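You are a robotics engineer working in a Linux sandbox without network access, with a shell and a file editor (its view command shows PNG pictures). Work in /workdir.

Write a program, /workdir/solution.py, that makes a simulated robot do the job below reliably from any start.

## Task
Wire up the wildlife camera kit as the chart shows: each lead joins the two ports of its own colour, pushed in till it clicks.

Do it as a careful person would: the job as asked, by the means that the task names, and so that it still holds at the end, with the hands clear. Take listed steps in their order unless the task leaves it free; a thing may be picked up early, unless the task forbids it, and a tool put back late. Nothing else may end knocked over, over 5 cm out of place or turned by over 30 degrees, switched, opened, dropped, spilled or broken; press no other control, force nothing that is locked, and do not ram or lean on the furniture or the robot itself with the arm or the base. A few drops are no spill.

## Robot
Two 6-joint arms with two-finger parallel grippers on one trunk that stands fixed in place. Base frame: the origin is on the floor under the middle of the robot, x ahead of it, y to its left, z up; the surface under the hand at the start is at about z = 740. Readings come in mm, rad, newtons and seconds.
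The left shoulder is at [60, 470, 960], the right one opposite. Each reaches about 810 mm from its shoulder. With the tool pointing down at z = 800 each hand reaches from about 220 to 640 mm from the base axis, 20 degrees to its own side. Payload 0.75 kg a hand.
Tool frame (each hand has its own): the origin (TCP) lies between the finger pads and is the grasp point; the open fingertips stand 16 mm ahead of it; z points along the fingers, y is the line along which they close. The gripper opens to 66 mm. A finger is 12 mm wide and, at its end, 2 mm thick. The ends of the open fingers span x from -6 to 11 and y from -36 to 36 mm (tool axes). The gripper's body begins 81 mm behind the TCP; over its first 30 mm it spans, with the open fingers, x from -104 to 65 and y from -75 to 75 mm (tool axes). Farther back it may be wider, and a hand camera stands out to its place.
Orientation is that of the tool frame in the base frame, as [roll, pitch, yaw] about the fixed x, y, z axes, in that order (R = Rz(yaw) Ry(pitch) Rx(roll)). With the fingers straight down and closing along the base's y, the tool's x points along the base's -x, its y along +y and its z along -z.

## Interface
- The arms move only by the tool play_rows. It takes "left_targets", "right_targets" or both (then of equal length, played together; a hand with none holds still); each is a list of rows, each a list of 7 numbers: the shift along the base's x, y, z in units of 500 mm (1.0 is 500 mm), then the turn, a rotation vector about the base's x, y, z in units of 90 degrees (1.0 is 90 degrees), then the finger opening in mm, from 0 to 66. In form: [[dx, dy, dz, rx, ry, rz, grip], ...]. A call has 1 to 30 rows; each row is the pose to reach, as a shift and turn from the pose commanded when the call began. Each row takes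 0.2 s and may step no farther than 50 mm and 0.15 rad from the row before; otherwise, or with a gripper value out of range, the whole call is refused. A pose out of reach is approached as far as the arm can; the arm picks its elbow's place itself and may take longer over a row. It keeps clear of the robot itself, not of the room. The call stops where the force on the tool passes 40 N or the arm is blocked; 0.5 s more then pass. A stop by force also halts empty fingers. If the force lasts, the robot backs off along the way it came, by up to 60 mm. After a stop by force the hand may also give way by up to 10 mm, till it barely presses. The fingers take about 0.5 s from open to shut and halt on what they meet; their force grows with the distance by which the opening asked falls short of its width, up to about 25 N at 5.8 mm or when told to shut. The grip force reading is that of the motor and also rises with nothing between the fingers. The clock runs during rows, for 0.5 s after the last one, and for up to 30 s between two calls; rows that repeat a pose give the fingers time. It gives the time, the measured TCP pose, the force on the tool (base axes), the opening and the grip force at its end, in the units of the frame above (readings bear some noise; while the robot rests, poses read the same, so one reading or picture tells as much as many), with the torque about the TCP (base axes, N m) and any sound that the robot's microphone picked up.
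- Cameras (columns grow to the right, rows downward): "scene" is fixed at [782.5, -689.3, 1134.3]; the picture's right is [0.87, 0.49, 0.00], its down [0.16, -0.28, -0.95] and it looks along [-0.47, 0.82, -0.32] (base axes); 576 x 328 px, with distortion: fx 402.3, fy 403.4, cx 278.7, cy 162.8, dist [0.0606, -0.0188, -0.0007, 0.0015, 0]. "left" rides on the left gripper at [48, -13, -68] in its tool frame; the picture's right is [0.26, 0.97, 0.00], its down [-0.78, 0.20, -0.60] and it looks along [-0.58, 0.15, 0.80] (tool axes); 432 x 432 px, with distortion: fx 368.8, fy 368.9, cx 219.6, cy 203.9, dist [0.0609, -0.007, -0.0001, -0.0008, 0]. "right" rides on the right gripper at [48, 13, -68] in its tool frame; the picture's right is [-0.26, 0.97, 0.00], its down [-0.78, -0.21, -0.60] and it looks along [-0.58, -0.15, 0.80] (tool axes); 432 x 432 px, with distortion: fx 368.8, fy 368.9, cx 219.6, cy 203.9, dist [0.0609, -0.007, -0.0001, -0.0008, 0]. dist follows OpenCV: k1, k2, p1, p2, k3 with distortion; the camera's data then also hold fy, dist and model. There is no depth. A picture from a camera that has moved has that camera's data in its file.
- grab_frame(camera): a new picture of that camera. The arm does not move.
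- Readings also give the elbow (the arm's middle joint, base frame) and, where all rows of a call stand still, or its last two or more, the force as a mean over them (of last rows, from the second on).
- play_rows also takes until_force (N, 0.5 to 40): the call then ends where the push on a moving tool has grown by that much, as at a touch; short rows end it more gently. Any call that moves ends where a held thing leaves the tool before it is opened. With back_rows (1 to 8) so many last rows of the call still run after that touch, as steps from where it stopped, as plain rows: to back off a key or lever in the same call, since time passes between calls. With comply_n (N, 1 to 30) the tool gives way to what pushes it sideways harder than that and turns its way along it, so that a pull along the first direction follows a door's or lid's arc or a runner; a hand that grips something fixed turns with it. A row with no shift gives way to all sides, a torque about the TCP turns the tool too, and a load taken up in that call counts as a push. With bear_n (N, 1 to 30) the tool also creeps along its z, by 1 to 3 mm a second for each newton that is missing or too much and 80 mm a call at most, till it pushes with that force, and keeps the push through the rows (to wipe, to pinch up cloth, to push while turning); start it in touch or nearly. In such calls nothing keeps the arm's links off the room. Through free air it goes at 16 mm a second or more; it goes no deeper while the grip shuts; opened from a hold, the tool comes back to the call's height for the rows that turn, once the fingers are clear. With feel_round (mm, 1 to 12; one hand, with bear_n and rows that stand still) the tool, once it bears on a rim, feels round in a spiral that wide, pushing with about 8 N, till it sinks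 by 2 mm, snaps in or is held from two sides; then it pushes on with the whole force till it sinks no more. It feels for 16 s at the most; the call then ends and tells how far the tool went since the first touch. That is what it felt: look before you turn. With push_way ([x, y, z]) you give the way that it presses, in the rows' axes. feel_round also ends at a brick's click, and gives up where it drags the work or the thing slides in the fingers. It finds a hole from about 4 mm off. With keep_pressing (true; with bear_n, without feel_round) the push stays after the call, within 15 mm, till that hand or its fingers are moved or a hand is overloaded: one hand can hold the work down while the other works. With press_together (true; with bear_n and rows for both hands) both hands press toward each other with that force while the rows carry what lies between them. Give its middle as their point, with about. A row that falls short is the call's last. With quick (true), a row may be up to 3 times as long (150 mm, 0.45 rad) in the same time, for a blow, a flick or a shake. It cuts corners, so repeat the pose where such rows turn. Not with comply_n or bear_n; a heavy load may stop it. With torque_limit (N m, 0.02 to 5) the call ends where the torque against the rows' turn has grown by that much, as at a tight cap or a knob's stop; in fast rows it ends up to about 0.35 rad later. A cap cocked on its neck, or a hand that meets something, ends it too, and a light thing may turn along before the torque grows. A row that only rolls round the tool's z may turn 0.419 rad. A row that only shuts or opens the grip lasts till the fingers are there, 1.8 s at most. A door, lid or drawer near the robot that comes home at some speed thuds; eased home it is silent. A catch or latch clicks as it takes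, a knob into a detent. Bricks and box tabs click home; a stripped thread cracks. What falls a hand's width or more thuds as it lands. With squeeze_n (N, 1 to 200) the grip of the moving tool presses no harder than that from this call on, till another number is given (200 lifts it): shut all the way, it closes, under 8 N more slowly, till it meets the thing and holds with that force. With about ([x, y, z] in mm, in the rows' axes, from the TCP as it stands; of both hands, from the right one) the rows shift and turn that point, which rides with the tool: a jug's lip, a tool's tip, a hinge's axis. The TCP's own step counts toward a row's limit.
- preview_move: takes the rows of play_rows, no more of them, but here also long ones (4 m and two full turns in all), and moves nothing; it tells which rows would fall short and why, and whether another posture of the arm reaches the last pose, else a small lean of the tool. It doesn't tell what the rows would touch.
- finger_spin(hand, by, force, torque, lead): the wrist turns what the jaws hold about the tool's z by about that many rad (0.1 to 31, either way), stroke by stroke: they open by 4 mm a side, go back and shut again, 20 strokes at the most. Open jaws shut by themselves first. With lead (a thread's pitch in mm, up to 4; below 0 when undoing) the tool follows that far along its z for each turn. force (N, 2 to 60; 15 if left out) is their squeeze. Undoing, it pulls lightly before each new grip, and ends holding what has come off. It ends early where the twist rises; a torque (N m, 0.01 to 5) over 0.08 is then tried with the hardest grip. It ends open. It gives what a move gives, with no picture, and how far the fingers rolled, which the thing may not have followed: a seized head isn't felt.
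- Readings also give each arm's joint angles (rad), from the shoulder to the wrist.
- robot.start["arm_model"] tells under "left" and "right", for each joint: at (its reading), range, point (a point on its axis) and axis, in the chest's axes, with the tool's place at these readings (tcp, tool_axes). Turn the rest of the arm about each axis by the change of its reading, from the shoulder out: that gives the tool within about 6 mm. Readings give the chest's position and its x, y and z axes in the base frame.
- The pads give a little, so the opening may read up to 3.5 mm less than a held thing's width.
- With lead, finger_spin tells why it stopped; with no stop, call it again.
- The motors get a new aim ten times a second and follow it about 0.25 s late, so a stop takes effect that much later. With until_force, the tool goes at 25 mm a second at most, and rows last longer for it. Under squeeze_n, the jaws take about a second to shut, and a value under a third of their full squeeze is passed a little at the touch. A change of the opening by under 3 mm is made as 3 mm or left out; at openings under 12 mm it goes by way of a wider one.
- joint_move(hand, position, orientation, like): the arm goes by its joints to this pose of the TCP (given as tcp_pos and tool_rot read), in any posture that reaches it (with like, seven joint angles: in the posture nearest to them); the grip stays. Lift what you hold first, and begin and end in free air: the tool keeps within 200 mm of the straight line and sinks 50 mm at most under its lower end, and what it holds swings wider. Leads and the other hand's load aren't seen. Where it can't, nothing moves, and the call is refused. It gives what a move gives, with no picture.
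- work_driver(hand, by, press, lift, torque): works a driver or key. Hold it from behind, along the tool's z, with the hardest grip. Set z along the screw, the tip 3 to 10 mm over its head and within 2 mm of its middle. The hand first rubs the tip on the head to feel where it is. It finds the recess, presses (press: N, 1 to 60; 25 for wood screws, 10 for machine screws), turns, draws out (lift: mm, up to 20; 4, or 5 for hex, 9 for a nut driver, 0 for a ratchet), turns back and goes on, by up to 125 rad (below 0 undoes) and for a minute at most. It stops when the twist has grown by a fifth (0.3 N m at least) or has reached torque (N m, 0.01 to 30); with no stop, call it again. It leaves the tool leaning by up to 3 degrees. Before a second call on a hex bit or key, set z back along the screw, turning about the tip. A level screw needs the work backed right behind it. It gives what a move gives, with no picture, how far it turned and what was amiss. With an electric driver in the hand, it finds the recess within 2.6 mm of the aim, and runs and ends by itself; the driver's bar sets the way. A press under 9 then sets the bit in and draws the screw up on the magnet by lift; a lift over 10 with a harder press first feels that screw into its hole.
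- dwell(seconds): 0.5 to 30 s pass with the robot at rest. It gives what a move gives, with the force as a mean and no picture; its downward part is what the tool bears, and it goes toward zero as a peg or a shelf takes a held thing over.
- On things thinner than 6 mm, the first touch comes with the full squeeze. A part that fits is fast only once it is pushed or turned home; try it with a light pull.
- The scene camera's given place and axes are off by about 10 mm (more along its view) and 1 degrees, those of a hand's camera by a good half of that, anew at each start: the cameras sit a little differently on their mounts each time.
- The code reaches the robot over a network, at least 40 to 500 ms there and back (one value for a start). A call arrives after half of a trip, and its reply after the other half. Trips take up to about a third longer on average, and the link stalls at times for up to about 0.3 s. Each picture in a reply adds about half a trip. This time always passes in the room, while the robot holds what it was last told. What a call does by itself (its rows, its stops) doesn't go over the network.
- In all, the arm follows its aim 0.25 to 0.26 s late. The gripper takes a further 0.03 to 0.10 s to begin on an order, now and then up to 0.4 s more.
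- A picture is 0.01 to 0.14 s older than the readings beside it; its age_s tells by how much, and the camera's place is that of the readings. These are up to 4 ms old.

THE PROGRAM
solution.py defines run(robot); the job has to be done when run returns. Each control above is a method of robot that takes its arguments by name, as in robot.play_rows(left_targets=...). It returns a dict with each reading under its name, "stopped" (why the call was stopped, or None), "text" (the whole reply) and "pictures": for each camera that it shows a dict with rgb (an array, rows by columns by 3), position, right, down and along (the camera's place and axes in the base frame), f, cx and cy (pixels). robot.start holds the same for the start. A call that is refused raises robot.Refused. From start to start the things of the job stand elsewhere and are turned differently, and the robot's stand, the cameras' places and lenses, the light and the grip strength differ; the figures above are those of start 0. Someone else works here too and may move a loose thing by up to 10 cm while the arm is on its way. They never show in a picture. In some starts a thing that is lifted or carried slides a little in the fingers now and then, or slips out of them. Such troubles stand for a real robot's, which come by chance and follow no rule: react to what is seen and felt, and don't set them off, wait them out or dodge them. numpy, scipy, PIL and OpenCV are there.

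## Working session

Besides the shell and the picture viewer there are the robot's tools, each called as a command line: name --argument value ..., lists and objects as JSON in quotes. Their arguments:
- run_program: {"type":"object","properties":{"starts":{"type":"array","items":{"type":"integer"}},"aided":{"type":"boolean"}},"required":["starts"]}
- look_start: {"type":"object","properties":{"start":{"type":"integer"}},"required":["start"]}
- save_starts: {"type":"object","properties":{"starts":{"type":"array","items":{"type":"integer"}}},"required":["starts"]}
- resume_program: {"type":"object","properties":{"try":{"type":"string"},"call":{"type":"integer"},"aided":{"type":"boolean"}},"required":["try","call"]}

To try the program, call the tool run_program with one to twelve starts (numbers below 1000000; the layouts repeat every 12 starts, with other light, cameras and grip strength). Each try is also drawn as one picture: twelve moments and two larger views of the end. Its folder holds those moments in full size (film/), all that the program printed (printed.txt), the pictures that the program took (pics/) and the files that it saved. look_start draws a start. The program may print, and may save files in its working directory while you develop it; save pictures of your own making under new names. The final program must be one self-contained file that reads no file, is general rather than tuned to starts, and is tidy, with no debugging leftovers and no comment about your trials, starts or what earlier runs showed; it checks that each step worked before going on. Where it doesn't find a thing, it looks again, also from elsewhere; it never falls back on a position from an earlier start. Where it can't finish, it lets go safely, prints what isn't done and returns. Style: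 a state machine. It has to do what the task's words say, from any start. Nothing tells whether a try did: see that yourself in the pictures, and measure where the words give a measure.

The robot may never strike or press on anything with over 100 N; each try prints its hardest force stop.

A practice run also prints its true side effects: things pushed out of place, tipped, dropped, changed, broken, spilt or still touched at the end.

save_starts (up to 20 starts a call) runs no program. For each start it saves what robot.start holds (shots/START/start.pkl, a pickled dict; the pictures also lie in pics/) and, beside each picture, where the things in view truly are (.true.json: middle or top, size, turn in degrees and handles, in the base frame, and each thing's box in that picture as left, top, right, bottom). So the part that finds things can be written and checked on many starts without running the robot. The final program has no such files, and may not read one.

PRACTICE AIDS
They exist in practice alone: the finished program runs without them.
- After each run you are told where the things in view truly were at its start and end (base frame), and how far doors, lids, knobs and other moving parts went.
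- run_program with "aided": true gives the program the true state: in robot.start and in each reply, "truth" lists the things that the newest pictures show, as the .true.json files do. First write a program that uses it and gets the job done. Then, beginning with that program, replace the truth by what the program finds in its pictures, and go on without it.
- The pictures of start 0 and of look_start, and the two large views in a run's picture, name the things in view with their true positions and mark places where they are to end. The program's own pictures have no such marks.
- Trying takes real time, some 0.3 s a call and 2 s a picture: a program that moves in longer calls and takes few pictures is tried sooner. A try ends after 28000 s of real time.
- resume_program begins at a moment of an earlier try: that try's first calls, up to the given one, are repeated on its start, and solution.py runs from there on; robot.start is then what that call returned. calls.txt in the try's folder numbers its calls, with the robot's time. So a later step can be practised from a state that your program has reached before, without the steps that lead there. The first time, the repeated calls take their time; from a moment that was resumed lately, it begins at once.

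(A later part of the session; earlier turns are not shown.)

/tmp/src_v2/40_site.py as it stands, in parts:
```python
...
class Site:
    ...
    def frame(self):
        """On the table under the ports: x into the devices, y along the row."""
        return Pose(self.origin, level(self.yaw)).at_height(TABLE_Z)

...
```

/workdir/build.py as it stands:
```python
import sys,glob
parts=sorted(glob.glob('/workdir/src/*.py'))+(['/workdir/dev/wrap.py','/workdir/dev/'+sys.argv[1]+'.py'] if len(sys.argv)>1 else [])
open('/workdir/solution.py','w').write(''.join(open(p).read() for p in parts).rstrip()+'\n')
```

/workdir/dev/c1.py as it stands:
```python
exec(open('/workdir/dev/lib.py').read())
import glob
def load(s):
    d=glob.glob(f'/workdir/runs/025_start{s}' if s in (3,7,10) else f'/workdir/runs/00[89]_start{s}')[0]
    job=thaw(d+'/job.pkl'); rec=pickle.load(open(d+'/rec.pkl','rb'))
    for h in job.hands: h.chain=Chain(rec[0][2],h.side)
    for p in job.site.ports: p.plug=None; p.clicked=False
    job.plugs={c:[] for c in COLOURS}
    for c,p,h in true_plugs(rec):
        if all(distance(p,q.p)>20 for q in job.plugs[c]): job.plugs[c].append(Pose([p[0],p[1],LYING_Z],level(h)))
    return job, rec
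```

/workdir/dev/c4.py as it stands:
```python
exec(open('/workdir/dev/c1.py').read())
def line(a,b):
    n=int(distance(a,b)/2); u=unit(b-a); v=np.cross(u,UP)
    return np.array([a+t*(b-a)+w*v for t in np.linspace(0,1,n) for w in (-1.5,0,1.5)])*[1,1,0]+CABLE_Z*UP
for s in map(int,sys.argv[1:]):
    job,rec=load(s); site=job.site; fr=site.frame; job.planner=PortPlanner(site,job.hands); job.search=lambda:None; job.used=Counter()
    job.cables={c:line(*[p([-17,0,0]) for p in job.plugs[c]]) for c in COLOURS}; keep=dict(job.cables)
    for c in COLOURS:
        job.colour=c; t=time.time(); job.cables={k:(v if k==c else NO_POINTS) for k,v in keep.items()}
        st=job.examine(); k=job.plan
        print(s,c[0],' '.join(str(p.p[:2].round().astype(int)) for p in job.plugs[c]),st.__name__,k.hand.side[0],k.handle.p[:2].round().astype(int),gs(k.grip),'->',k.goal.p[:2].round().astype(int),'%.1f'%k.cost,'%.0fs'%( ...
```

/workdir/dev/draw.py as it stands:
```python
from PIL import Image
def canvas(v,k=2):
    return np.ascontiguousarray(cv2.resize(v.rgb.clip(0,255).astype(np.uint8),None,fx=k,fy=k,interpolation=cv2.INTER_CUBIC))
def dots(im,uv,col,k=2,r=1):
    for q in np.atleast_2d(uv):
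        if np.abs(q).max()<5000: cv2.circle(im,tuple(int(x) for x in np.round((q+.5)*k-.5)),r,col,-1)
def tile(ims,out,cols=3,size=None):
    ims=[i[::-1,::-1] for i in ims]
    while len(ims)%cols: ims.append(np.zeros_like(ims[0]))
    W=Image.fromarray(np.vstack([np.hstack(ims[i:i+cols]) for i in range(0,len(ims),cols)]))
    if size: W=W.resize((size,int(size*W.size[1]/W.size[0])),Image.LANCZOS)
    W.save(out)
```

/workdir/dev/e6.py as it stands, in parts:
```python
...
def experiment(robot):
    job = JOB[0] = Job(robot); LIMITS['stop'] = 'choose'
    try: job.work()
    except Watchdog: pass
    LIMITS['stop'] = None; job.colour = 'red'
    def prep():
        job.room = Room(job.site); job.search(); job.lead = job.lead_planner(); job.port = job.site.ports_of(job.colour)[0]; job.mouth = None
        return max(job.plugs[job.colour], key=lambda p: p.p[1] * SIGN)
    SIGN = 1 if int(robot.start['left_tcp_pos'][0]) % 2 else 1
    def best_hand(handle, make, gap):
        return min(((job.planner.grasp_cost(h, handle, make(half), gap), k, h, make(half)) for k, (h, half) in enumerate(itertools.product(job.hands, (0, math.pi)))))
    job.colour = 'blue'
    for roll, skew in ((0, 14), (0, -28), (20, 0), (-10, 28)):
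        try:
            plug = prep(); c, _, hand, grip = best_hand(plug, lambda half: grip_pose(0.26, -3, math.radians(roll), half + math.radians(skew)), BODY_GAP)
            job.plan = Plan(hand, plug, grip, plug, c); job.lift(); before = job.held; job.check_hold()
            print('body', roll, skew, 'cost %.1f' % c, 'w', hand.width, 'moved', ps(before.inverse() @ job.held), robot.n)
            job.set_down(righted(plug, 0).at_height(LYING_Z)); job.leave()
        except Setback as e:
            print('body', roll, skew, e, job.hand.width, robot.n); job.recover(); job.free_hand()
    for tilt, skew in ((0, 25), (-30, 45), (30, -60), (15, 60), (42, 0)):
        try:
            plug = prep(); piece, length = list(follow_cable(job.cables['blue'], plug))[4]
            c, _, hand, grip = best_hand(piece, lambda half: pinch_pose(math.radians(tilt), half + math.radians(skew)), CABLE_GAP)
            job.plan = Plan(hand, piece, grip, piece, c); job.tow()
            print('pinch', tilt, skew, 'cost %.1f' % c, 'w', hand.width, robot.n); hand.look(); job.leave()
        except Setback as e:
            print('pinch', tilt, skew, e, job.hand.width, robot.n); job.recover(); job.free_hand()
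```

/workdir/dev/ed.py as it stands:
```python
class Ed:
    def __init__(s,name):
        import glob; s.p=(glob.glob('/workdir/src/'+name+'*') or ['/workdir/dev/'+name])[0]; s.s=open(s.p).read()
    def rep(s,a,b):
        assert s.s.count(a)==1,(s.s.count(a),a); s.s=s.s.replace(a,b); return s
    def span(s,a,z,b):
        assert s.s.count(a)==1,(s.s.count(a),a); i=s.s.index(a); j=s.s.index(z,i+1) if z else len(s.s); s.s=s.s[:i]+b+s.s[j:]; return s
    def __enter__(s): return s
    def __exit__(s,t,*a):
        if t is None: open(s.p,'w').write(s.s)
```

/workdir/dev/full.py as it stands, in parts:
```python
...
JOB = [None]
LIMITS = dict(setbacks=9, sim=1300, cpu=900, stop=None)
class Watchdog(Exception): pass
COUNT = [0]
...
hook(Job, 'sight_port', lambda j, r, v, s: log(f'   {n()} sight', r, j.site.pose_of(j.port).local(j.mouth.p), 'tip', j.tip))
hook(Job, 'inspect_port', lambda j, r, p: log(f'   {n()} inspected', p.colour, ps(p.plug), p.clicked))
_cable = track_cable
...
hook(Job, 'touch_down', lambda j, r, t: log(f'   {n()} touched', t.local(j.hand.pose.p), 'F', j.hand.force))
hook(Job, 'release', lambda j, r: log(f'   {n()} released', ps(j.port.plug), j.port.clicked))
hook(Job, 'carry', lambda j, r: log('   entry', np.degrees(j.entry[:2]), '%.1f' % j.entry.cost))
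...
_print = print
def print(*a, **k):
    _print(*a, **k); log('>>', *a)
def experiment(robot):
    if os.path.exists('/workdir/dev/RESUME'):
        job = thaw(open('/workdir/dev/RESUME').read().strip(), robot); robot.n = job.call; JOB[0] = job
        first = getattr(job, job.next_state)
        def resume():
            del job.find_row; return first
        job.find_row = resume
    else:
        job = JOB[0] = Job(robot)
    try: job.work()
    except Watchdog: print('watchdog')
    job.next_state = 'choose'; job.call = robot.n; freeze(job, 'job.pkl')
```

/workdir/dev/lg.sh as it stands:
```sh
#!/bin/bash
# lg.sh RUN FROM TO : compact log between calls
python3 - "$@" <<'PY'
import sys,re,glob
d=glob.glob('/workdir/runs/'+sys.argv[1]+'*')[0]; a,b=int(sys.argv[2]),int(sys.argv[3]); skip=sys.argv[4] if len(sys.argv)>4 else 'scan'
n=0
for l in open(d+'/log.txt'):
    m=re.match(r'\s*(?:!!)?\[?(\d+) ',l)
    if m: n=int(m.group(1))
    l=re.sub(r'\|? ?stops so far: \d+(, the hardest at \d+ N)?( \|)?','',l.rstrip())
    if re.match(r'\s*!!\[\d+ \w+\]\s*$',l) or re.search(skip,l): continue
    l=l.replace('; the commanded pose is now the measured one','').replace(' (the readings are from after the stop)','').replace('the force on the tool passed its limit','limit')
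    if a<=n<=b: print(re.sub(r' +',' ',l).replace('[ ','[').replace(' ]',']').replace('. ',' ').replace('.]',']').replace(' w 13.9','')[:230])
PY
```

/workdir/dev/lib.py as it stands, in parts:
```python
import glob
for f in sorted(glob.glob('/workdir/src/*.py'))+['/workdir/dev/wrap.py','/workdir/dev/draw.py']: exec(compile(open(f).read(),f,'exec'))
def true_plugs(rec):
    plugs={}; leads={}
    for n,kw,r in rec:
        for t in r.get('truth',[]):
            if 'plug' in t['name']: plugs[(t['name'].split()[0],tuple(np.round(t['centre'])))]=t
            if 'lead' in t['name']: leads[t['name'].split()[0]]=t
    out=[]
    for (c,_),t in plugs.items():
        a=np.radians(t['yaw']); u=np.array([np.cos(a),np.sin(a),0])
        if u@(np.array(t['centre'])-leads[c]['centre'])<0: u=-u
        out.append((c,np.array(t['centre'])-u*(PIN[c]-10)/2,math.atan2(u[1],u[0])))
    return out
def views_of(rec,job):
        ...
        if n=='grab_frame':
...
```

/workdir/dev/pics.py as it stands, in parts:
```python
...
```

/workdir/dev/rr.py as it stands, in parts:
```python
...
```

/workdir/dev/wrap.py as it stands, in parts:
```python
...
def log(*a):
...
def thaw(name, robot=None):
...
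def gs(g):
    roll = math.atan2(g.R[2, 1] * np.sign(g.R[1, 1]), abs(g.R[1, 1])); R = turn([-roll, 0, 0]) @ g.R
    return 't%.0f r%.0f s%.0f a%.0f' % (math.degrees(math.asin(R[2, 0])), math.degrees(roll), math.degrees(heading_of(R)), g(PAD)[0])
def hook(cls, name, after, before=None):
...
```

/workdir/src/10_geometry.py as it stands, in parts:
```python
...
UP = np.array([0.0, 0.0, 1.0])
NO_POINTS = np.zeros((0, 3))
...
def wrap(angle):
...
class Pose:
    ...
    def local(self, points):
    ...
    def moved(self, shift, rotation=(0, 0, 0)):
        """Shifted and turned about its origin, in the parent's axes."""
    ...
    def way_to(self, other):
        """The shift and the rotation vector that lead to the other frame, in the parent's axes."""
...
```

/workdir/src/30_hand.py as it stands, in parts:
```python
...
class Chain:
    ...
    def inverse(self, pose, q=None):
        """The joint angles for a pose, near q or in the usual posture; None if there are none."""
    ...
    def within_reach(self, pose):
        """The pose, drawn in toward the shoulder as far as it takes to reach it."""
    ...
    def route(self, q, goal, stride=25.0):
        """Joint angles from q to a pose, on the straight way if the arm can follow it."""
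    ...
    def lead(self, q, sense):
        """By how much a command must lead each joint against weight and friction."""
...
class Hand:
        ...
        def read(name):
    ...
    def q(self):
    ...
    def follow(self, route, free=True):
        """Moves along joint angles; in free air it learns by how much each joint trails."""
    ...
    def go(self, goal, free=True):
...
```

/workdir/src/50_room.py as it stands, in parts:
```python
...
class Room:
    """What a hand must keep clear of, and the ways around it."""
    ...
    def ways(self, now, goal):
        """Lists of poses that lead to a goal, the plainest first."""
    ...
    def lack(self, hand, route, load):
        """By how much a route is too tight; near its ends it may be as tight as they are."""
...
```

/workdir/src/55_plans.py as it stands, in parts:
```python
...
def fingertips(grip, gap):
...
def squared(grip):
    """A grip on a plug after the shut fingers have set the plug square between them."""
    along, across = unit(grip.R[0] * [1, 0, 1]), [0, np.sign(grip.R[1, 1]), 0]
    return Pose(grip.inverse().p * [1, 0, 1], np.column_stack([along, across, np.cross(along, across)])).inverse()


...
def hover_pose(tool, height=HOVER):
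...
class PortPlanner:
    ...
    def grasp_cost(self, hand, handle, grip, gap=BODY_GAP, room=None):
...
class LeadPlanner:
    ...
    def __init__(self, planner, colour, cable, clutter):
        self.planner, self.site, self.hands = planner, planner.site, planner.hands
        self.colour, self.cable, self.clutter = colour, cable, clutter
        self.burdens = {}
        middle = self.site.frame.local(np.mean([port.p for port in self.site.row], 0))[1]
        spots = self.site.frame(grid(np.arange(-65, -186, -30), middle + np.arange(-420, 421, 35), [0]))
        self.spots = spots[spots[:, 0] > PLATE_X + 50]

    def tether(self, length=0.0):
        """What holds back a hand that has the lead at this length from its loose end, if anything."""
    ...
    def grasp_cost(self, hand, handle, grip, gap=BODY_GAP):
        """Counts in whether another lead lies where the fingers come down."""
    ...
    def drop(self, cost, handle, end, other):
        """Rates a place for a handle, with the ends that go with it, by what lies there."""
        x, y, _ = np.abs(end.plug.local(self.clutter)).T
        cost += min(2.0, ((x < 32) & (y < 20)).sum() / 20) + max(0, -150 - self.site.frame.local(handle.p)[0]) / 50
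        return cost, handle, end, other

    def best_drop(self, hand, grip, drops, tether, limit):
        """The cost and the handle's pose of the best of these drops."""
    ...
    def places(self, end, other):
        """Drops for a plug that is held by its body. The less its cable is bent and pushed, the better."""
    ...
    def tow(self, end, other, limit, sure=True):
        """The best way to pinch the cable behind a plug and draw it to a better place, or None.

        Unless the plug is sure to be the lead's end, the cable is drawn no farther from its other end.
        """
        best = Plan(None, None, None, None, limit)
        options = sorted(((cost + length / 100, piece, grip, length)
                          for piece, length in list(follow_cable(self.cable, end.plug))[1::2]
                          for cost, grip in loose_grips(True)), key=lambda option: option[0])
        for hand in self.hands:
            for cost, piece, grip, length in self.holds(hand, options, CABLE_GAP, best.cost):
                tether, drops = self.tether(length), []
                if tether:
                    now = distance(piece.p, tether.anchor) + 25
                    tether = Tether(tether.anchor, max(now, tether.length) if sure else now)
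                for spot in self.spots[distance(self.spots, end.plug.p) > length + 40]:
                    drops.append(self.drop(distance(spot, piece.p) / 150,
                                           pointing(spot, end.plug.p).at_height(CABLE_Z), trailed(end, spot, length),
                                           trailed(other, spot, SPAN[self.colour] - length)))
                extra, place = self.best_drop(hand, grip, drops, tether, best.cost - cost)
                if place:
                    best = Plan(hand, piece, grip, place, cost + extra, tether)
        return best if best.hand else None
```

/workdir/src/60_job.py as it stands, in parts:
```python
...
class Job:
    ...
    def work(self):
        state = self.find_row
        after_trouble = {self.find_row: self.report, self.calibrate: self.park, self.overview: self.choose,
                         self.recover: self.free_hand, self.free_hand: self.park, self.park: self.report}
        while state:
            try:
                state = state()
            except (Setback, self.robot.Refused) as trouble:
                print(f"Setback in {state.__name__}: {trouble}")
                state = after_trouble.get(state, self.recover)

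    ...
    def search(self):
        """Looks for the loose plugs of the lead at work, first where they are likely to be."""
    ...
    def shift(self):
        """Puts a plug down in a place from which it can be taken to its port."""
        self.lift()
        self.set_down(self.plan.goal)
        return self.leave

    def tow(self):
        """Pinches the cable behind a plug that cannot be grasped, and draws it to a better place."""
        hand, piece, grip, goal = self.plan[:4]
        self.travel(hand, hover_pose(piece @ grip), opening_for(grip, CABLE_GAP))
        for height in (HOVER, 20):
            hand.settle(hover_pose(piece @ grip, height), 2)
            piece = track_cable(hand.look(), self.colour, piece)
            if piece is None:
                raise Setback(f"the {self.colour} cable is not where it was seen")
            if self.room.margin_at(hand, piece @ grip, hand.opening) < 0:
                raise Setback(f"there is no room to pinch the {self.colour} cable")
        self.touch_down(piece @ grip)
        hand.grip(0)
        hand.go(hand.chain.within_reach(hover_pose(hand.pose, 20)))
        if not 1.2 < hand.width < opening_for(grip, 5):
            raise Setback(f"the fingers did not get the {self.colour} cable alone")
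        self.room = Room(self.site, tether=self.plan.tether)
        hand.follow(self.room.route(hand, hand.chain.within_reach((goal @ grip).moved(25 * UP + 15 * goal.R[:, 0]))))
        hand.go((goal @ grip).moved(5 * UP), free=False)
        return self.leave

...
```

View /workdir/runs/027_start5/film.png

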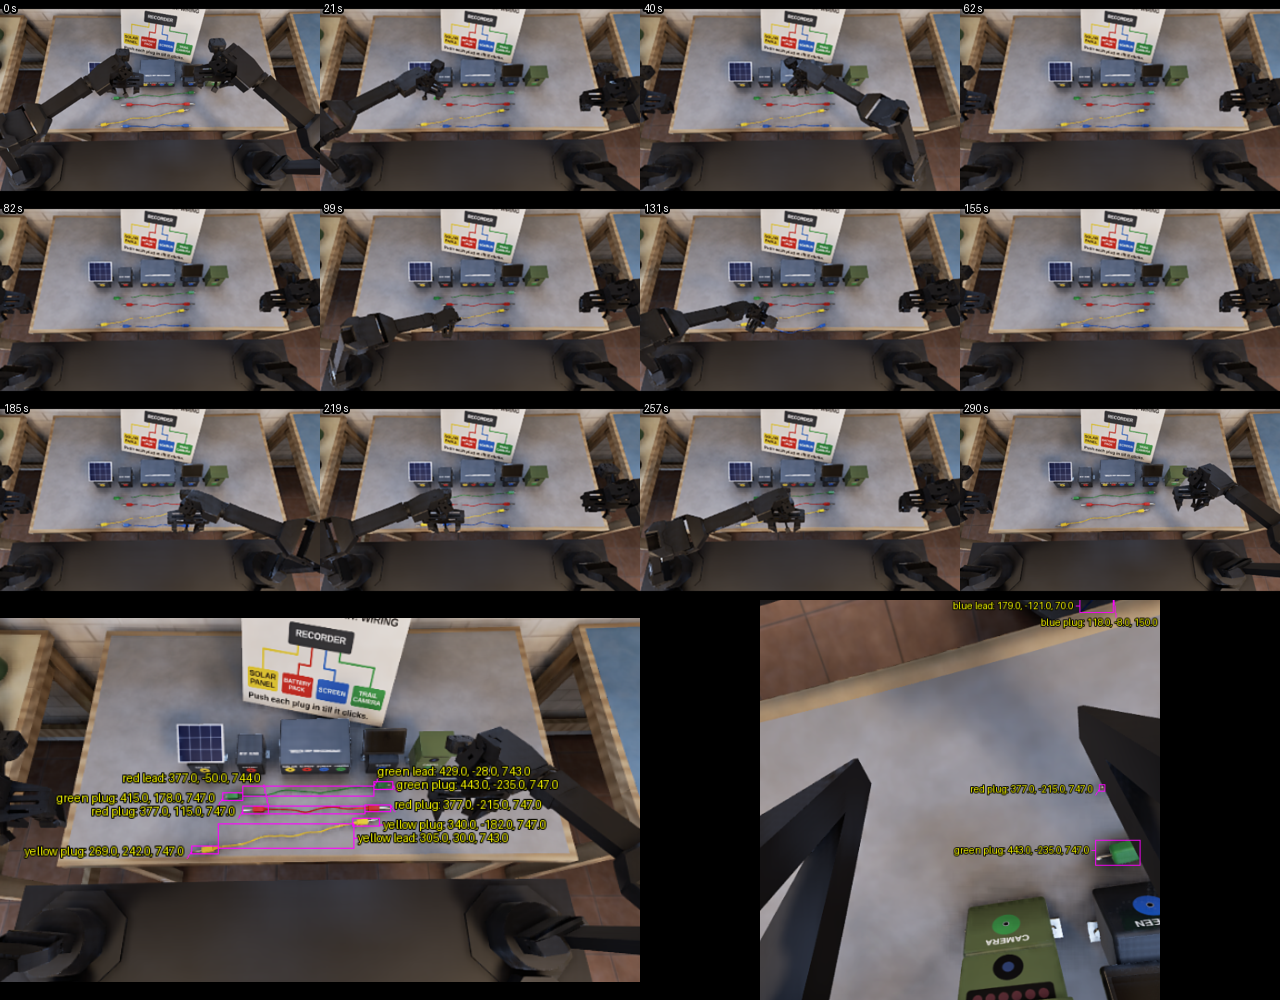

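```bash
cd /workdir && python3 dev/pics.py 027 3 330 151 162 174; python3 dev/rr.py 027 168 179 | cut -c1-150
```

```text
168 l 2 [266.4  34.7 758.6] F [-5.6 11.6 11.3] w 23.6  
169 l 2 [266.4  34.7 758.6] F [-2.2  5.4 10.4] w 23.6  
170 l 3 [265.   33.6 758.4] F [-3.5  5.   9.4] w 2.1  
171 l 2 [265.1  32.9 780.2] F [ 1.1 -2.2 -4.9] w 2.3  
172 l 4 [266.5  51.4 783.7] F [ 3.9 -8.9 -3.4] w 2.3  
173 l 3 [268.4  35.  763.7] F [-3.1  6.7  1.5] w 2.3  
174 pic left
175 l 2 [267.9  35.3 763.6] F [ 0.8 -0.8 -1.5] w 2.3  
176 l 3 [268.6  35.1 763.8] F [ 0.5 -3.  -0.2] w 25.3  
177 l 3 [268.9  34.5 793.2] F [ 0.  -1.1 -2.8] w 25.3  
178 l 15 [199.5   1.3 963.1] F [ 0.7 -2.6 -3. ] w 65.5 thud, thud 
179 pic left
```

View /tmp/a.png

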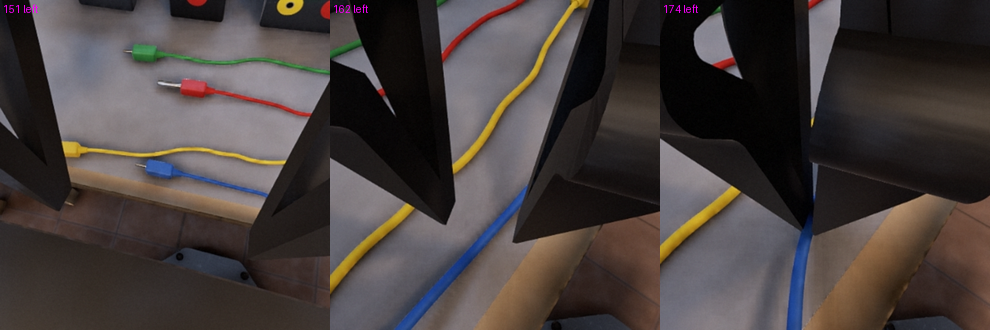

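```bash
cd /workdir
python3 - <<'EOF'
import sys; sys.path.insert(0,'dev')
from ed import Ed
with Ed('55') as e:
    e.rep('"""A grip on a plug after the shut fingers have set the plug square between them."""','"""A grip after the shut fingers have set the plug or the cable square between them."""')
    e.rep("extra, place = self.best_drop(hand, grip, drops, tether, best.cost - cost)","extra, place = self.best_drop(hand, squared(grip), drops, tether, best.cost - cost)")
    e.rep("np.arange(-65, -186, -30)","np.arange(-62, -171, -27)")
    e.rep("max(0, -150 - self.site.frame.local(handle.p)[0]) / 50","max(0, -140 - self.site.frame.local(handle.p)[0]) / 60")
with Ed('60') as e:
    e.span("        hand.follow(self.room.route(hand, hand.chain.within_reach((goal @ grip)","        return self.leave",'''        tool = goal @ squared(grip)
        hand.follow(self.room.route(hand, hand.chain.within_reach(tool.moved(25 * UP + 15 * goal.R[:, 0]))))
        hand.go(tool.moved(5 * UP), free=False)
''')
with Ed('e6.py') as e:
    e.rep("    LIMITS['stop'] = None; job.colour = 'red'\n","""    LIMITS['stop'] = None
    if abs(job.site.yaw) > 0.3:
        job.find_row = lambda: job.choose
        try: job.work()
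        except Watchdog: print('watchdog')
        return
""")
    e.rep("job.colour = 'blue'","job.colour = 'red'"); e.rep("job.cables['blue']","job.cables['red']")
    e.rep("((0, 14), (0, -28), (20, 0), (-10, 28))","()"); e.rep("(0, 25), (-30, 45)","(-30, 45)")
EOF
python3 build.py e6
```

```text
(no output)
```

run_program --starts '[5,2]' --aided true

```text
start 5: the program ran to its end; ended at 217 s after 147 calls; force stops 0; side effects: none; picture: runs/028_start5/film.png
truly, at the start (base frame, mm): blue lead middle [260.0, -36.0, 744.0]; blue plug middle [260.0, 121.0, 747.0], turned -93.0 degrees; blue plug middle [260.0, -193.0, 747.0], turned -90.0 degrees; yellow lead middle [305.0, 30.0, 743.0]; yellow plug middle [269.0, 242.0, 747.0], turned -87.0 degrees; yellow plug middle [340.0, -182.0, 747.0], turned -80.0 degrees; red lead middle [377.0, -50.0, 744.0]; red plug middle [377.0, 115.0, 747.0], turned -89.0 degrees; red plug middle [377.0, -215.0, 747.0], turned -94.0 degrees; green lead middle [429.0, -28.0, 743.0]; green plug middle [415.0, 178.0, 747.0], turned -93.0 degrees; green plug middle [443.0, -235.0, 747.0], turned -90.0 degrees
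truly, at the end (base frame, mm): blue lead middle [260.0, -36.0, 744.0]; blue plug middle [260.0, -193.0, 747.0], turned -88.0 degrees; yellow lead middle [300.0, 29.0, 743.0]; yellow plug middle [340.0, -182.0, 747.0], turned -73.0 degrees; red lead middle [417.0, 80.0, 747.0]; red plug middle [425.0, 60.0, 747.0], turned -164.0 degrees; red plug middle [430.0, -52.0, 747.0], turned -69.0 degrees; green lead middle [441.0, -27.0, 743.0]; green plug middle [418.0, 177.0, 747.0], turned -77.0 degrees; green plug middle [443.0, -233.0, 747.0], turned -95.0 degrees; wiring chart middle [768.0, -64.0, 873.0], turned -103.0 degrees
pinch -30 45 the left hand finds no clear way 65.9 58
pinch 30 -60 the left hand cannot reach its goal 2.3 82
pinch 15 60 cost 0.1 w 2.9 114
pinch 42 0 cost 0.1 w 2.9 143
calls 147 sim 217 real 268 s cpu 10

start 2: the program ran to its end; ended at 63 s after 46 calls; force stops 0; side effects: none; picture: runs/028_start2/film.png
truly, at the start (base frame, mm): blue lead middle [361.0, -27.0, 744.0]; blue plug middle [250.0, 84.0, 747.0], turned -49.0 degrees; blue plug middle [472.0, -138.0, 747.0], turned -45.0 degrees; yellow lead middle [317.0, 149.0, 743.0]; yellow plug middle [424.0, -36.0, 747.0], turned -65.0 degrees; red lead middle [349.0, 106.0, 746.0]; red plug middle [218.0, 206.0, 747.0], turned -83.0 degrees; red plug middle [483.0, 9.0, 747.0], turned -49.0 degrees; green lead middle [389.0, 91.0, 743.0]; green plug middle [254.0, 240.0, 748.0], turned -33.0 degrees; green plug middle [515.0, -66.0, 747.0], turned -53.0 degrees
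truly, at the end (base frame, mm): blue lead middle [361.0, -27.0, 744.0]; blue plug middle [250.0, 84.0, 747.0], turned -49.0 degrees; blue plug middle [472.0, -138.0, 747.0], turned -45.0 degrees; yellow lead middle [317.0, 149.0, 743.0]; yellow plug middle [211.0, 333.0, 747.0], turned -66.0 degrees; yellow plug middle [424.0, -36.0, 747.0], turned -65.0 degrees; red lead middle [349.0, 106.0, 746.0]; red plug middle [218.0, 206.0, 747.0], turned -83.0 degrees; red plug middle [483.0, 9.0, 747.0], turned -49.0 degrees; green lead middle [389.0, 91.0, 743.0]; green plug middle [254.0, 240.0, 748.0], turned -33.0 degrees; green plug middle [515.0, -66.0, 747.0], turned -53.0 degrees
Traceback (most recent call last):
  File "solution.py", line 2083, in g
    r = f(s, *a, **k)
  File "solution.py", line 2082, in g
    if before: before(s, *a, **k)
               ~~~~~~^^^^^^^^^^^^
  File "<string>", line 13, in before
  File "solution.py", line 2067, in freeze
    with open(name, 'wb') as f: P(f).dump(job)
                                ~~~~~~~~~^^^^^
AttributeError: Can't get local object 'experiment.<locals>.<lambda>'
calls 46 sim 63 real 64 s cpu 5
```

```bash
cd /workdir && python3 - <<'EOF'
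import pickle,numpy as np
rec=pickle.load(open('runs/028_start5/rec.pkl','rb'))
for i,(n,kw,r) in enumerate(rec):
    if i>76 and n=='play_rows':
        s='left' if 'left_targets' in kw else 'right'
        if r[s+'_width']<5: print(i,s,len(kw[s+'_targets']),np.round(r[s+'_tcp_pos']),np.round(r[s+'_joint angles'],1))
EOF
dev/lg.sh 028_start5 46 60 'track |tip' | cut -c1-170
```

```text
80 left 3 [364.  20. 758.] [ 1.2  0.9  0.   1.2 -0.6  1.1  1.9]
81 left 2 [352.  16. 777.] [ 1.2  0.9  0.   1.2 -0.6  1.1  1.9]
82 left 17 [357.  57. 781.] [ 1.1  1.1  0.   0.7 -0.3  1.7  2.6]
83 left 2 [357.  57. 781.] [ 1.1  1.1  0.   0.7 -0.3  1.7  2.6]
110 left 3 [360.  63. 758.] [ 0.9  0.9  0.   1.1  0.1  1.3 -2.9]
111 left 2 [365.  62. 776.] [ 0.9  0.9  0.   1.1  0.1  1.4 -2.9]
112 left 30 [361.  75. 782.] [ 1.   0.6  0.   1.6 -0.3  0.7  1.2]
113 left 14 [361.  80. 782.] [ 1.   0.8  0.   1.2 -0.1  1.3  2.6]
114 left 2 [363.  65. 764.] [ 1.   0.9  0.   1.1 -0.1  1.3  2.6]
116 left 2 [364.  64. 764.] [ 1.   0.9  0.   1.1 -0.1  1.3  2.6]
140 left 3 [368.  98. 756.] [ 1.1  0.8  0.   1.7 -1.   0.8  2.2]
141 left 2 [352.  92. 768.] [ 1.2  0.7  0.   1.7 -1.   0.9  2.2]
142 left 9 [382. 103. 779.] [ 1.1  0.7  0.   1.7 -1.   0.8  2.1]
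143 left 2 [366. 100. 760.] [ 1.1  0.7  0.   1.8 -1.1  0.8  2.2]
145 left 2 [365. 101. 760.] [ 1.1  0.7  0.   1.8 -1.1  0.8  2.1]
 48 scan [354 108.6 740] left {'y': 2, 'r': 2, 'b': 2, 'g': 2}
 50 scan [353.7 268.6 740] left {'y': 2, 'r': 2, 'b': 2, 'g': 2}
 plugs {'yellow': ['[269 232.9 748]h99', '[340.1 -174.3 747.5]h-81'], 'red': ['[375.7 105.2 747.8]h90', '[378.2 -206.8 747.3]h-89'], 'blue': ['[259 119.5 747.4]h90', '[26
[50 70s] choose left
 52 scan [375.7 105.2 747.8] left {'y': 2, 'r': 1, 'b': 2, 'g': 2}
 56 scan [378.2 -206.8 747.3] right {'y': 2, 'r': 2, 'b': 2, 'g': 2}
[56 80s] tow red right
>> pinch -30 45 the left hand finds no clear way 65.9 58
[58 85s] recover red left
[58 85s] free_hand red left
```

```bash
cd /workdir && python3 - <<'EOF'
import sys; sys.path.insert(0,'dev')
from ed import Ed
with Ed('30') as e:
    e.rep('''        # The heading turns that way round which keeps the last joint in its range.
        swing = (end[5] - end[0] + end[3]) - (q[5] - q[0] + q[3])
        swing += wrap(goal.heading - origin.heading - swing)
''','''        swing = self.heading(end) - self.heading(q)
''')
    e.rep('''    def leeway(self, q):''','''    def heading(self, q):
        """The tool's heading, unwound: the last joint does not turn all the way round."""
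        rough = q[5] - q[0] + q[3]
        return rough + wrap(self.pose(q).heading - rough)

    def leeway(self, q):''')
with Ed('55') as e:
    e.rep('''def cheapest(plans):''','''def winding(hand, tool, heading):
    """The cost of turning a lead so far, from a pose to an unwound heading, that it loops."""
    return 3 * max(0.0, abs(hand.chain.heading(hand.chain.inverse(tool)) - heading) - 2.4)


def cheapest(plans):''')
    e.rep('''    def __init__(self, planner, colour, cable, clutter):''','''    def __init__(self, planner, colour, cable, clutter, failures):''')
    e.rep('''        self.burdens = {}
''','''        self.failures = failures  # plans that did not work out
        self.burdens = {}
''')
    e.rep('''        """Counts in whether another lead lies where the fingers come down."""
        cost, tips = self.planner.grasp_cost(hand, handle, grip, gap), handle(fingertips(grip, gap))
''','''        """Counts in whether the like has failed, and whether another lead lies under the fingers."""
        cost, tips = self.planner.grasp_cost(hand, handle, grip, gap), handle(fingertips(grip, gap))
        for plan in self.failures:
            way = (plan.handle @ plan.grip).way_to(handle @ grip)
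            cost += 1.5 * (plan.hand is hand and np.linalg.norm(way / np.repeat([25, 0.22], 3)) < 1)
''')
    e.rep('''                    cost += self.grasp_cost(hand, end.plug, grip)
''','''                    cost += self.grasp_cost(hand, end.plug, grip)
                if cost < best.cost:
                    cost += winding(hand, end.plug @ grip, self.site.yaw)
''')
    e.rep('''    def best_drop(self, hand, grip, drops, tether, limit):
        """The cost and the handle's pose of the best of these drops."""
        best = (limit, None)
''','''    def best_drop(self, hand, tool, grip, drops, tether, limit):
        """The cost and the handle's pose of the best of these drops, for a hand that starts at a pose."""
        best, heading = (limit, None), hand.chain.heading(hand.chain.inverse(tool))
''')
    e.rep('''            cost += self.planner.grasp_cost(hand, handle, grip)
            for end''','''            cost += self.planner.grasp_cost(hand, handle, grip)
            cost += winding(hand, handle @ grip, heading) if cost < best[0] else 0
            for end''')
    e.rep("self.best_drop(hand, squared(grip), drops, self.tether(), best.cost - cost)","self.best_drop(hand, end.plug @ grip, squared(grip), drops, self.tether(),\n                                              best.cost - cost)")
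    e.rep("self.best_drop(hand, squared(grip), drops, tether, best.cost - cost)","self.best_drop(hand, piece @ grip, squared(grip), drops, tether, best.cost - cost)")
    # unwound heading passed in instead of a pose
    e.rep('''    def best_drop(self, hand, tool, grip, drops, tether, limit):
        """The cost and the handle's pose of the best of these drops, for a hand that starts at a pose."""
        best, heading = (limit, None), hand.chain.heading(hand.chain.inverse(tool))
''','''    def best_drop(self, hand, q, grip, drops, tether, limit):
        """The cost and the handle's pose of the best of these drops, for a hand that starts at q."""
        best, heading = (limit, None), hand.chain.heading(q)
''')
    e.rep("self.best_drop(hand, end.plug @ grip, squared(grip), drops, self.tether(),\n                                              best.cost - cost)","self.best_drop(hand, hand.chain.inverse(end.plug @ grip), squared(grip), drops,\n                                              self.tether(), best.cost - cost)")
    e.rep("self.best_drop(hand, piece @ grip, squared(grip), drops, tether, best.cost - cost)","self.best_drop(hand, hand.chain.inverse(piece @ grip), squared(grip), drops,\n                                              tether, best.cost - cost)")
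with Ed('60') as e:
    e.rep("self.cables[self.colour], np.concatenate(clutter))","self.cables[self.colour], np.concatenate(clutter), self.failures)")
    e.rep("_, place = lead.best_drop(self.hand, self.held.inverse(), lead.places(end, None), lead.tether(), math.inf)","_, place = lead.best_drop(self.hand, self.hand.q, self.held.inverse(), lead.places(end, None),\n                                      lead.tether(), math.inf)")
    e.rep("        self.doubted = []  #","        self.failures = []  # plans that did not work out\n        self.doubted = []  #")
    e.rep('''        hand = self.hand
        if self.held is not None and 11''','''        hand = self.hand
        self.failures += [self.plan] if self.plan else []
        if self.held is not None and 11''')
    e.rep("        self.port = self.mouth = None\n        self.room = Room(self.site)\n        for port","        self.port = self.mouth = self.plan = None\n        self.room = Room(self.site)\n        for port")
EOF
cat > /tmp/t.py <<'EOF'
exec(open('/workdir/dev/lib.py').read())
job=thaw('/workdir/runs/028_start5/job_58_recover.pkl'); hand,piece,grip=job.plan[:3]; goal=hover_pose(piece@grip); room=job.room
print(hand.pose.p, goal.p, gs(grip), hand.chain.inverse(goal), room.leeway(hand,goal,40), hand.opening)
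for *vias,_ in room.ways(hand.pose,goal):
    route=[hand.q]; ok=True
    for pose in [*map(hand.chain.within_reach,vias),goal]:
        leg=hand.chain.route(route[-1],pose,36)
        if leg is None: ok=False; break
        route+=leg
    print(len(vias),[v.p.round() for v in vias[-1:]], ok and round(room.lack(hand,np.array(route),NO_POINTS),1))
EOF
python3 /tmp/t.py
```

```text
[ 258.7  450.  1050.1] [354.1  56.  790.9] t30 r0 s45 a3 None -inf 34.04163056034261
2 [array([354.,  56., 815.])] False
4 [array([354.,  56., 815.])] False
2 [array([354.,  56., 815.])] False
2 [array([354.,  56., 860.])] False
4 [array([354.,  56., 860.])] False
2 [array([354.,  56., 860.])] False
2 [array([354.,  56., 910.])] False
4 [array([354.,  56., 910.])] False
2 [array([354.,  56., 910.])] False
2 [array([354.,  56., 965.])] False
4 [array([354.,  56., 965.])] False
2 [array([354.,  56., 965.])] False
```

```bash
cd /workdir && sed -i 's/math.degrees(math.asin(R\[2, 0\])), math.degrees(roll)/-math.degrees(math.asin(R[2, 0])), math.degrees(roll)/' dev/wrap.py && python3 - <<'EOF'
import sys; sys.path.insert(0,'dev')
from ed import Ed
with Ed('c4.py') as e: e.rep("job.used=Counter()","job.used=Counter(); job.failures=[]")
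with Ed('full.py') as e:
    e.rep("LIMITS = dict(setbacks=9, sim=1300, cpu=900, stop=None)","LIMITS = dict(setbacks=9, sim=1800, cpu=1200, stop=None)")
    e.rep("    _print(*a, **k); log('>>', *a)","    log('>>', *a)\n    if not str(a[0]).startswith('Setback'): _print(*a, **k)")
    e.rep("    job.next_state = 'choose'; job.call","    _print('setbacks', COUNT[0])\n    job.next_state = 'choose'; job.call")
EOF
python3 dev/c4.py 10 && python3 build.py full
```

```text
10 y [403 -90] [206 259] shift r [403 -90] t0 r0 s-0 a-2 -> [ 508 -143] 6.9 42s
10 b [269 -31] [ 503 -234] shift r [269 -31] t0 r0 s-0 a-2 -> [292  38] 1.6 21s
10 g [314 177] [ 558 -152] shift r [ 558 -152] t0 r10 s-0 a-2 -> [ 586 -262] 7.6 60s
```

run_program --starts '[0,2,3,6]' --aided true

```text
start 0: the program ran to its end; ended at 1744 s after 873 calls; force stops 0; side effects: none; picture: runs/029_start0/film.png
truly, at the start (base frame, mm): blue lead middle [337.0, -89.0, 744.0]; blue plug middle [224.0, 20.0, 747.0], turned -47.0 degrees; blue plug middle [450.0, -197.0, 747.0], turned -44.0 degrees; yellow lead middle [371.0, -44.0, 743.0]; yellow plug middle [228.0, 116.0, 747.0], turned -55.0 degrees; yellow plug middle [515.0, -204.0, 747.0], turned -48.0 degrees; red lead middle [365.0, 113.0, 744.0]; red plug middle [258.0, 239.0, 747.0], turned -53.0 degrees; red plug middle [474.0, -10.0, 747.0], turned -56.0 degrees; green lead middle [497.0, 3.0, 743.0]; green plug middle [363.0, 161.0, 747.0], turned -58.0 degrees; green plug middle [638.0, -149.0, 747.0], turned -50.0 degrees; wiring chart middle [641.0, 300.0, 873.0], turned -34.0 degrees
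truly, at the end (base frame, mm): blue lead middle [462.0, -7.0, 772.0]; blue plug middle [451.0, 66.0, 776.0], turned 34.0 degrees; blue plug middle [563.0, -44.0, 776.0], turned -63.0 degrees; yellow lead middle [239.0, 145.0, 757.0]; yellow plug middle [230.0, 300.0, 776.0], turned 135.0 degrees; yellow plug middle [392.0, 137.0, 776.0], turned 109.0 degrees; red lead middle [309.0, 99.0, 761.0]; red plug middle [318.0, 212.0, 776.0], turned 122.0 degrees; red plug middle [425.0, 104.0, 776.0], turned 90.0 degrees; green lead middle [499.0, -111.0, 756.0]; green plug middle [485.0, 34.0, 776.0], turned -21.0 degrees; green plug middle [652.0, -133.0, 776.0], turned -161.0 degrees
setbacks 2
calls 873 sim 1744 real 1801 s cpu 243

start 2: the program ran to its end; ended at 965 s after 643 calls; force stops 5, the hardest at 40 N; side effects: none; picture: runs/029_start2/film.png
truly, at the start (base frame, mm): blue lead middle [361.0, -27.0, 744.0]; blue plug middle [250.0, 84.0, 747.0], turned -49.0 degrees; blue plug middle [472.0, -138.0, 747.0], turned -45.0 degrees; yellow lead middle [317.0, 149.0, 743.0]; yellow plug middle [424.0, -36.0, 747.0], turned -65.0 degrees; red lead middle [349.0, 106.0, 746.0]; red plug middle [218.0, 206.0, 747.0], turned -83.0 degrees; red plug middle [483.0, 9.0, 747.0], turned -49.0 degrees; green lead middle [389.0, 91.0, 743.0]; green plug middle [254.0, 240.0, 748.0], turned -33.0 degrees; green plug middle [515.0, -66.0, 747.0], turned -53.0 degrees
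truly, at the end (base frame, mm): blue lead middle [450.0, 27.0, 768.0]; blue plug middle [453.0, 137.0, 776.0], turned 134.0 degrees; blue plug middle [563.0, 26.0, 775.0], turned -127.0 degrees; yellow lead middle [270.0, 209.0, 757.0]; yellow plug middle [230.0, 371.0, 776.0], turned 135.0 degrees; yellow plug middle [393.0, 208.0, 776.0], turned -89.0 degrees; red lead middle [311.0, 170.0, 761.0]; red plug middle [318.0, 283.0, 776.0], turned -38.0 degrees; red plug middle [425.0, 175.0, 776.0], turned 115.0 degrees; green lead middle [498.0, -41.0, 758.0]; green plug middle [485.0, 104.0, 776.0], turned -21.0 degrees; green plug middle [651.0, -63.0, 776.0], turned 156.0 degrees
setbacks 4
calls 643 sim 965 real 1282 s cpu 155

start 3: the program ran to its end; ended at 1176 s after 733 calls; force stops 7, the hardest at 50 N; side effects: none; picture: runs/029_start3/film.png
truly, at the start (base frame, mm): blue lead middle [309.0, 36.0, 744.0]; blue plug middle [424.0, 142.0, 747.0], turned -141.0 degrees; yellow lead middle [465.0, 12.0, 744.0]; yellow plug middle [596.0, 182.0, 747.0], turned -134.0 degrees; yellow plug middle [337.0, -160.0, 748.0], turned -129.0 degrees; red lead middle [332.0, -45.0, 744.0]; red plug middle [456.0, 64.0, 747.0], turned -137.0 degrees; green lead middle [382.0, -88.0, 743.0]; green plug middle [529.0, 55.0, 747.0], turned -139.0 degrees; green plug middle [231.0, -227.0, 747.0], turned -138.0 degrees; wiring chart middle [608.0, -397.0, 873.0], turned -141.0 degrees
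truly, at the end (base frame, mm): blue lead middle [318.0, -132.0, 761.0]; blue plug middle [420.0, -99.0, 776.0], turned 45.0 degrees; blue plug middle [309.0, -210.0, 776.0], turned -146.0 degrees; yellow lead middle [514.0, 35.0, 760.0]; yellow plug middle [653.0, 124.0, 776.0], turned 34.0 degrees; yellow plug middle [491.0, -39.0, 776.0], turned -145.0 degrees; red lead middle [455.0, 42.0, 755.0]; red plug middle [566.0, 35.0, 776.0], turned -150.0 degrees; red plug middle [456.0, -70.0, 776.0], turned 78.0 degrees; green lead middle [421.0, -63.0, 767.0]; green plug middle [387.0, -130.0, 776.0], turned 10.0 degrees; green plug middle [411.0, -62.0, 748.0], turned -56.0 degrees; wiring chart middle [608.0, -397.0, 873.0], turned -141.0 degrees
watchdog
setbacks 9
calls 733 sim 1176 real 1764 s cpu 207

start 6: the program ran to its end; ended at 661 s after 455 calls; force stops 0; side effects: none; picture: runs/029_start6/film.png
truly, at the start (base frame, mm): blue lead middle [272.0, -62.0, 744.0]; blue plug middle [274.0, 95.0, 747.0], turned -94.0 degrees; blue plug middle [269.0, -219.0, 747.0], turned -91.0 degrees; yellow lead middle [302.0, 116.0, 743.0]; yellow plug middle [278.0, 330.0, 747.0], turned -90.0 degrees; yellow plug middle [327.0, -97.0, 747.0], turned -84.0 degrees; red lead middle [450.0, 54.0, 744.0]; red plug middle [450.0, 219.0, 747.0], turned -89.0 degrees; red plug middle [449.0, -111.0, 747.0], turned -93.0 degrees; green lead middle [402.0, 38.0, 743.0]; green plug middle [407.0, 245.0, 747.0], turned -98.0 degrees; green plug middle [397.0, -169.0, 747.0], turned -95.0 degrees
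truly, at the end (base frame, mm): blue lead middle [388.0, -49.0, 766.0]; blue plug middle [467.0, 27.0, 776.0], turned -38.0 degrees; blue plug middle [466.0, -130.0, 776.0], turned 29.0 degrees; yellow lead middle [372.0, 231.0, 760.0]; yellow plug middle [475.0, 350.0, 776.0], turned 21.0 degrees; yellow plug middle [475.0, 119.0, 776.0], turned -43.0 degrees; red lead middle [388.0, 152.0, 766.0]; red plug middle [475.0, 225.0, 776.0], turned -91.0 degrees; red plug middle [475.0, 73.0, 776.0], turned -149.0 degrees; green lead middle [373.0, -137.0, 757.0]; green plug middle [467.0, -19.0, 776.0], turned 22.0 degrees; green plug middle [467.0, -255.0, 776.0], turned -120.0 degrees
setbacks 0
calls 455 sim 660 real 876 s cpu 79
```

```bash
cd /workdir && cat > dev/sm.py <<'EOF'
import sys,re,glob
# sm.py RUNPREFIX [all]: plans that are not plain, setbacks, stops
for d in sorted(glob.glob('/workdir/runs/'+sys.argv[1]+'*')):
    print('==',d.split('/')[-1]); n=0; t=0; out=[]; last=None; push=0
    for l in open(d+'/log.txt'):
        m=re.match(r'\s*(?:!!)?\[?(\d+) ',l)
        if m: n=int(m.group(1))
        s=re.sub(r' +',' ',l.strip()).replace('[ ','[').replace(' ]',']'); s=re.sub(r'(\d)\.\d?(?=[ \]])',r'\1',s) if 'plan' in s else s
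        if s.startswith('plan'):
            s=s.split('|')[0][5:].replace(' 747]',']').replace(' 776]',']').replace(' 775]',']').replace('left','L').replace('right','R').replace(' r0','').replace(' r-0','').replace(' s0','').replace(' s-0','').replace('cost ','c')
            out.append(f'{n} {s.strip()}'); last=len(out)-1
        elif s.startswith('>>'): out.append(f'   {n} '+s[3:].replace('Setback in ','!')[:110])
        elif s.startswith('!!'):
            s=re.sub(r'stops so far: \d+(, the hardest at \d+ N)?','',s); s=re.sub(r'!!\[\d+ \w+\]','',s).strip(' |')
            if s and s!='heard: snap' and 'resum' not in s:
                m=re.search(r'(\d+) N',s); out.append(f'   {n} '+('stop '+m.group(0) if 'passed its limit' in s and m else s[:70]))
        elif 'released' in s:
            out[last]+=f' ={n}'+(' OK' if 'True' in s else ' unclicked')
        elif 'inspected' in s and 'False' in s: out.append('   '+s[:90])
    if len(sys.argv)<3: out=[o for o in out if not (' take_up' in o and o.endswith('OK') and int(o.split('=')[1].split()[0])-int(o.split()[0])<55)]
    print('\n'.join(out))
EOF
python3 dev/sm.py 029
```

```text
== 029_start0
56 shift green R [641 -144]h-45 t42 r10 s28 a-2 -> [611 -190] h-21 c13
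77 tow green R [437 80 742]h120 t30 s-60 a-1 -> [300 41 742] h43 c4
122 take_up green R [532 -144]h-19 t30 a-8 -> [666 -119] c0 =177 OK
179 shift green R [353 42]h135 t15 a-2 -> [506 -48] h97 c3
237 tow red L [408 30 742]h-38 t0 a1 -> [331 -26 742] h7 c2
399 take_up yellow R [346 -51 748]h-52 t30 a-8 -> [401 143] c0
   403 !take_up: the yellow plug is not where it was seen
408 shift yellow R [344 -50]h-52 t0 a-2 -> [375 -32] h-46 c0
474 shift blue R [218 33]h136 t15 r10 a-2 -> [281 22] h93 c3
532 shift blue L [297 7 748]h145 t15 a-2 -> [356 -51] h-93 c3
600 tow blue R [334 -118 742]h-145 t0 a1 -> [424 -81 742] h-149 c4
664 tow blue R [350 -125 742]h-150 t0 a1 -> [424 -81 742] h-145 c4
727 tow blue R [349 -123 742]h-130 t0 s180 a-1 -> [449 -106 742] h-155 c5
   741 !tow: the fingers did not get the blue cable alone
786 tow blue R [355 -127 742]h-128 t15 s180 a1 -> [449 -106 742] h-151 c4
   873 calls 873 sim 1744 real 1801 s cpu 243
== 029_start2
50 take_up yellow L [220 327 748]h126 t20 a-3 -> [238 374] c5
   52 !take_up: there is no room to grasp the yellow plug
62 shift yellow R [421 -27]h-55 t0 a-2 -> [471 -64] h-57 c3
   216 stop 40 N
   218 stop 40 N
232 shift green L [323 135 746]h154 t0 s180 a10 -> [323 84] h90 c2
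   239 !shift: the green plug is not squarely in the fingers
253 shift green L [323 134]h155 t-15 s180 a10 -> [323 84] h92 c2
   261 !shift: the green plug is not squarely in the fingers
269 tow green R [397 86 742]h143 t30 s-45 a-2 -> [378 -9 742] h111 c6
   338 stopped in row 2 (left hand): the arm was blocked; the commanded pose 
349 shift red L [246 151 748]h179 t0 s180 a-2 -> [283 241] h97 c1
416 shift red L [432 49]h146 t0 a-2 -> [416 28] h-109 c2
   433 !shift: the fingers did not get round the red plug
439 take_up red L [436 49 748]h-36 t20 a-8 -> [433 177] c0 =487 unclicked
487 regrip red R [416 160]h45 t46 a-8 -> [433 177] c7 =514 OK
519 shift blue R [255 79 748]h134 t15 a-2 -> [280 90] h94 c1
   612 stop 40 N
   615 stop 40 N
   617 stop 40 N
   643 calls 643 sim 965 real 1282 s cpu 155
== 029_start3
50 shift yellow L [593 176 749]h53 t0 r-10 a-2 -> [623 327] h60 c2
174 shift green L [533 57 748]h44 t15 r-20 a-2 -> [552 101] h11 c8
200 shift green R [282 -183]h-128 t0 s180 a-2 -> [249 -91] h-142 c1
258 take_up green R [239 -80]h-128 t20 a-3 -> [236 -308] c1
   273 stop 50 N
   273 !carry: the right hand was stopped: stopped in row 6 (right hand): the force on the tool passed its limit at 5
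283 shift green R [257 -145 750]h-34 t0 a-8 -> [282 -172] h-16 c0
301 take_up green R [293 -169 749]h-21 t20 a-3 -> [236 -308] c0
   312 !take_up: the fingers did not get round the green plug
317 take_up green R [301 -182 748]h-37 t20 a-3 -> [236 -308] c0
   334 right hand out of reach, approached as far as the arm can: row 1 (row 
   335 right hand out of reach, approached as far as the arm can: row 1 (row 
   336 right hand out of reach, approached as far as the arm can: row 1 (row 
   338 !carry: held like this, the green plug cannot reach its port
   340 stop 48 N
   340 !recover: the right hand was stopped: stopped in row 17 (right hand): the force on the tool passed its limit a
349 shift green R [328 -145]h63 t0 a4 -> [307 -147] h20 c1
371 shift red L [452 57 748]h41 t0 a-2 -> [489 114] h44 c0
394 take_up red L [268 -101]h-136 t20 a-8 -> [466 -74] c1 =444 unclicked
   433 stop 40 N
   436 stop 40 N
   437 stop 40 N
   439 stop 40 N
   440 stop 40 N
444 regrip red L [457 -65]h-45 t20 a-8 -> [466 -74] c0
   456 !regrip: there is no room to grasp the red plug
   466 inspected red [-18.9 0. 0.]r[-2.5 0. 0.] False
466 regrip red L [453 -60]h-45 t20 a-8 -> [466 -74] c0 =486 OK
574 take_up blue R [393 -47 749]h72 t20 a-8 -> [434 -106] c4
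   585 !take_up: the fingers did not get round the blue plug
591 shift blue R [384 -49]h78 t0 a-2 -> [347 8] h61 c2
   650 stopped in row 1 (right hand): the arm was blocked; the commanded pose
   652 stopped in row 1 (right hand): the arm was blocked; the commanded pose
   671 !examine: no hand can get at the green lead
673 shift green L [416 -51]h-157 t0 r20 s-14 a-2 -> [317 -60] h-74 c8
   683 !shift: the green plug is not where it was seen
702 tow green R [407 -63 742]h46 t42 s-60 a-2 -> [337 -78 742] h14 c14
   707 !tow: the green cable is not where it was seen
724 tow green R [401 -52 742]h-37 t30 a-3 -> [337 -78 742] h16 c7
   730 !tow: the green cable is not where it was seen
   733 watchdog
   733 calls 733 sim 1176 real 1764 s cpu 207
== 029_start6
50 shift red L [447 208]h90 t0 r-20 a-2 -> [360 326] h101 c3
375 shift blue R [272 -181]h-110 t0 a-2 -> [360 -163] h-94 c1
   455 calls 455 sim 660 real 876 s cpu 79
```

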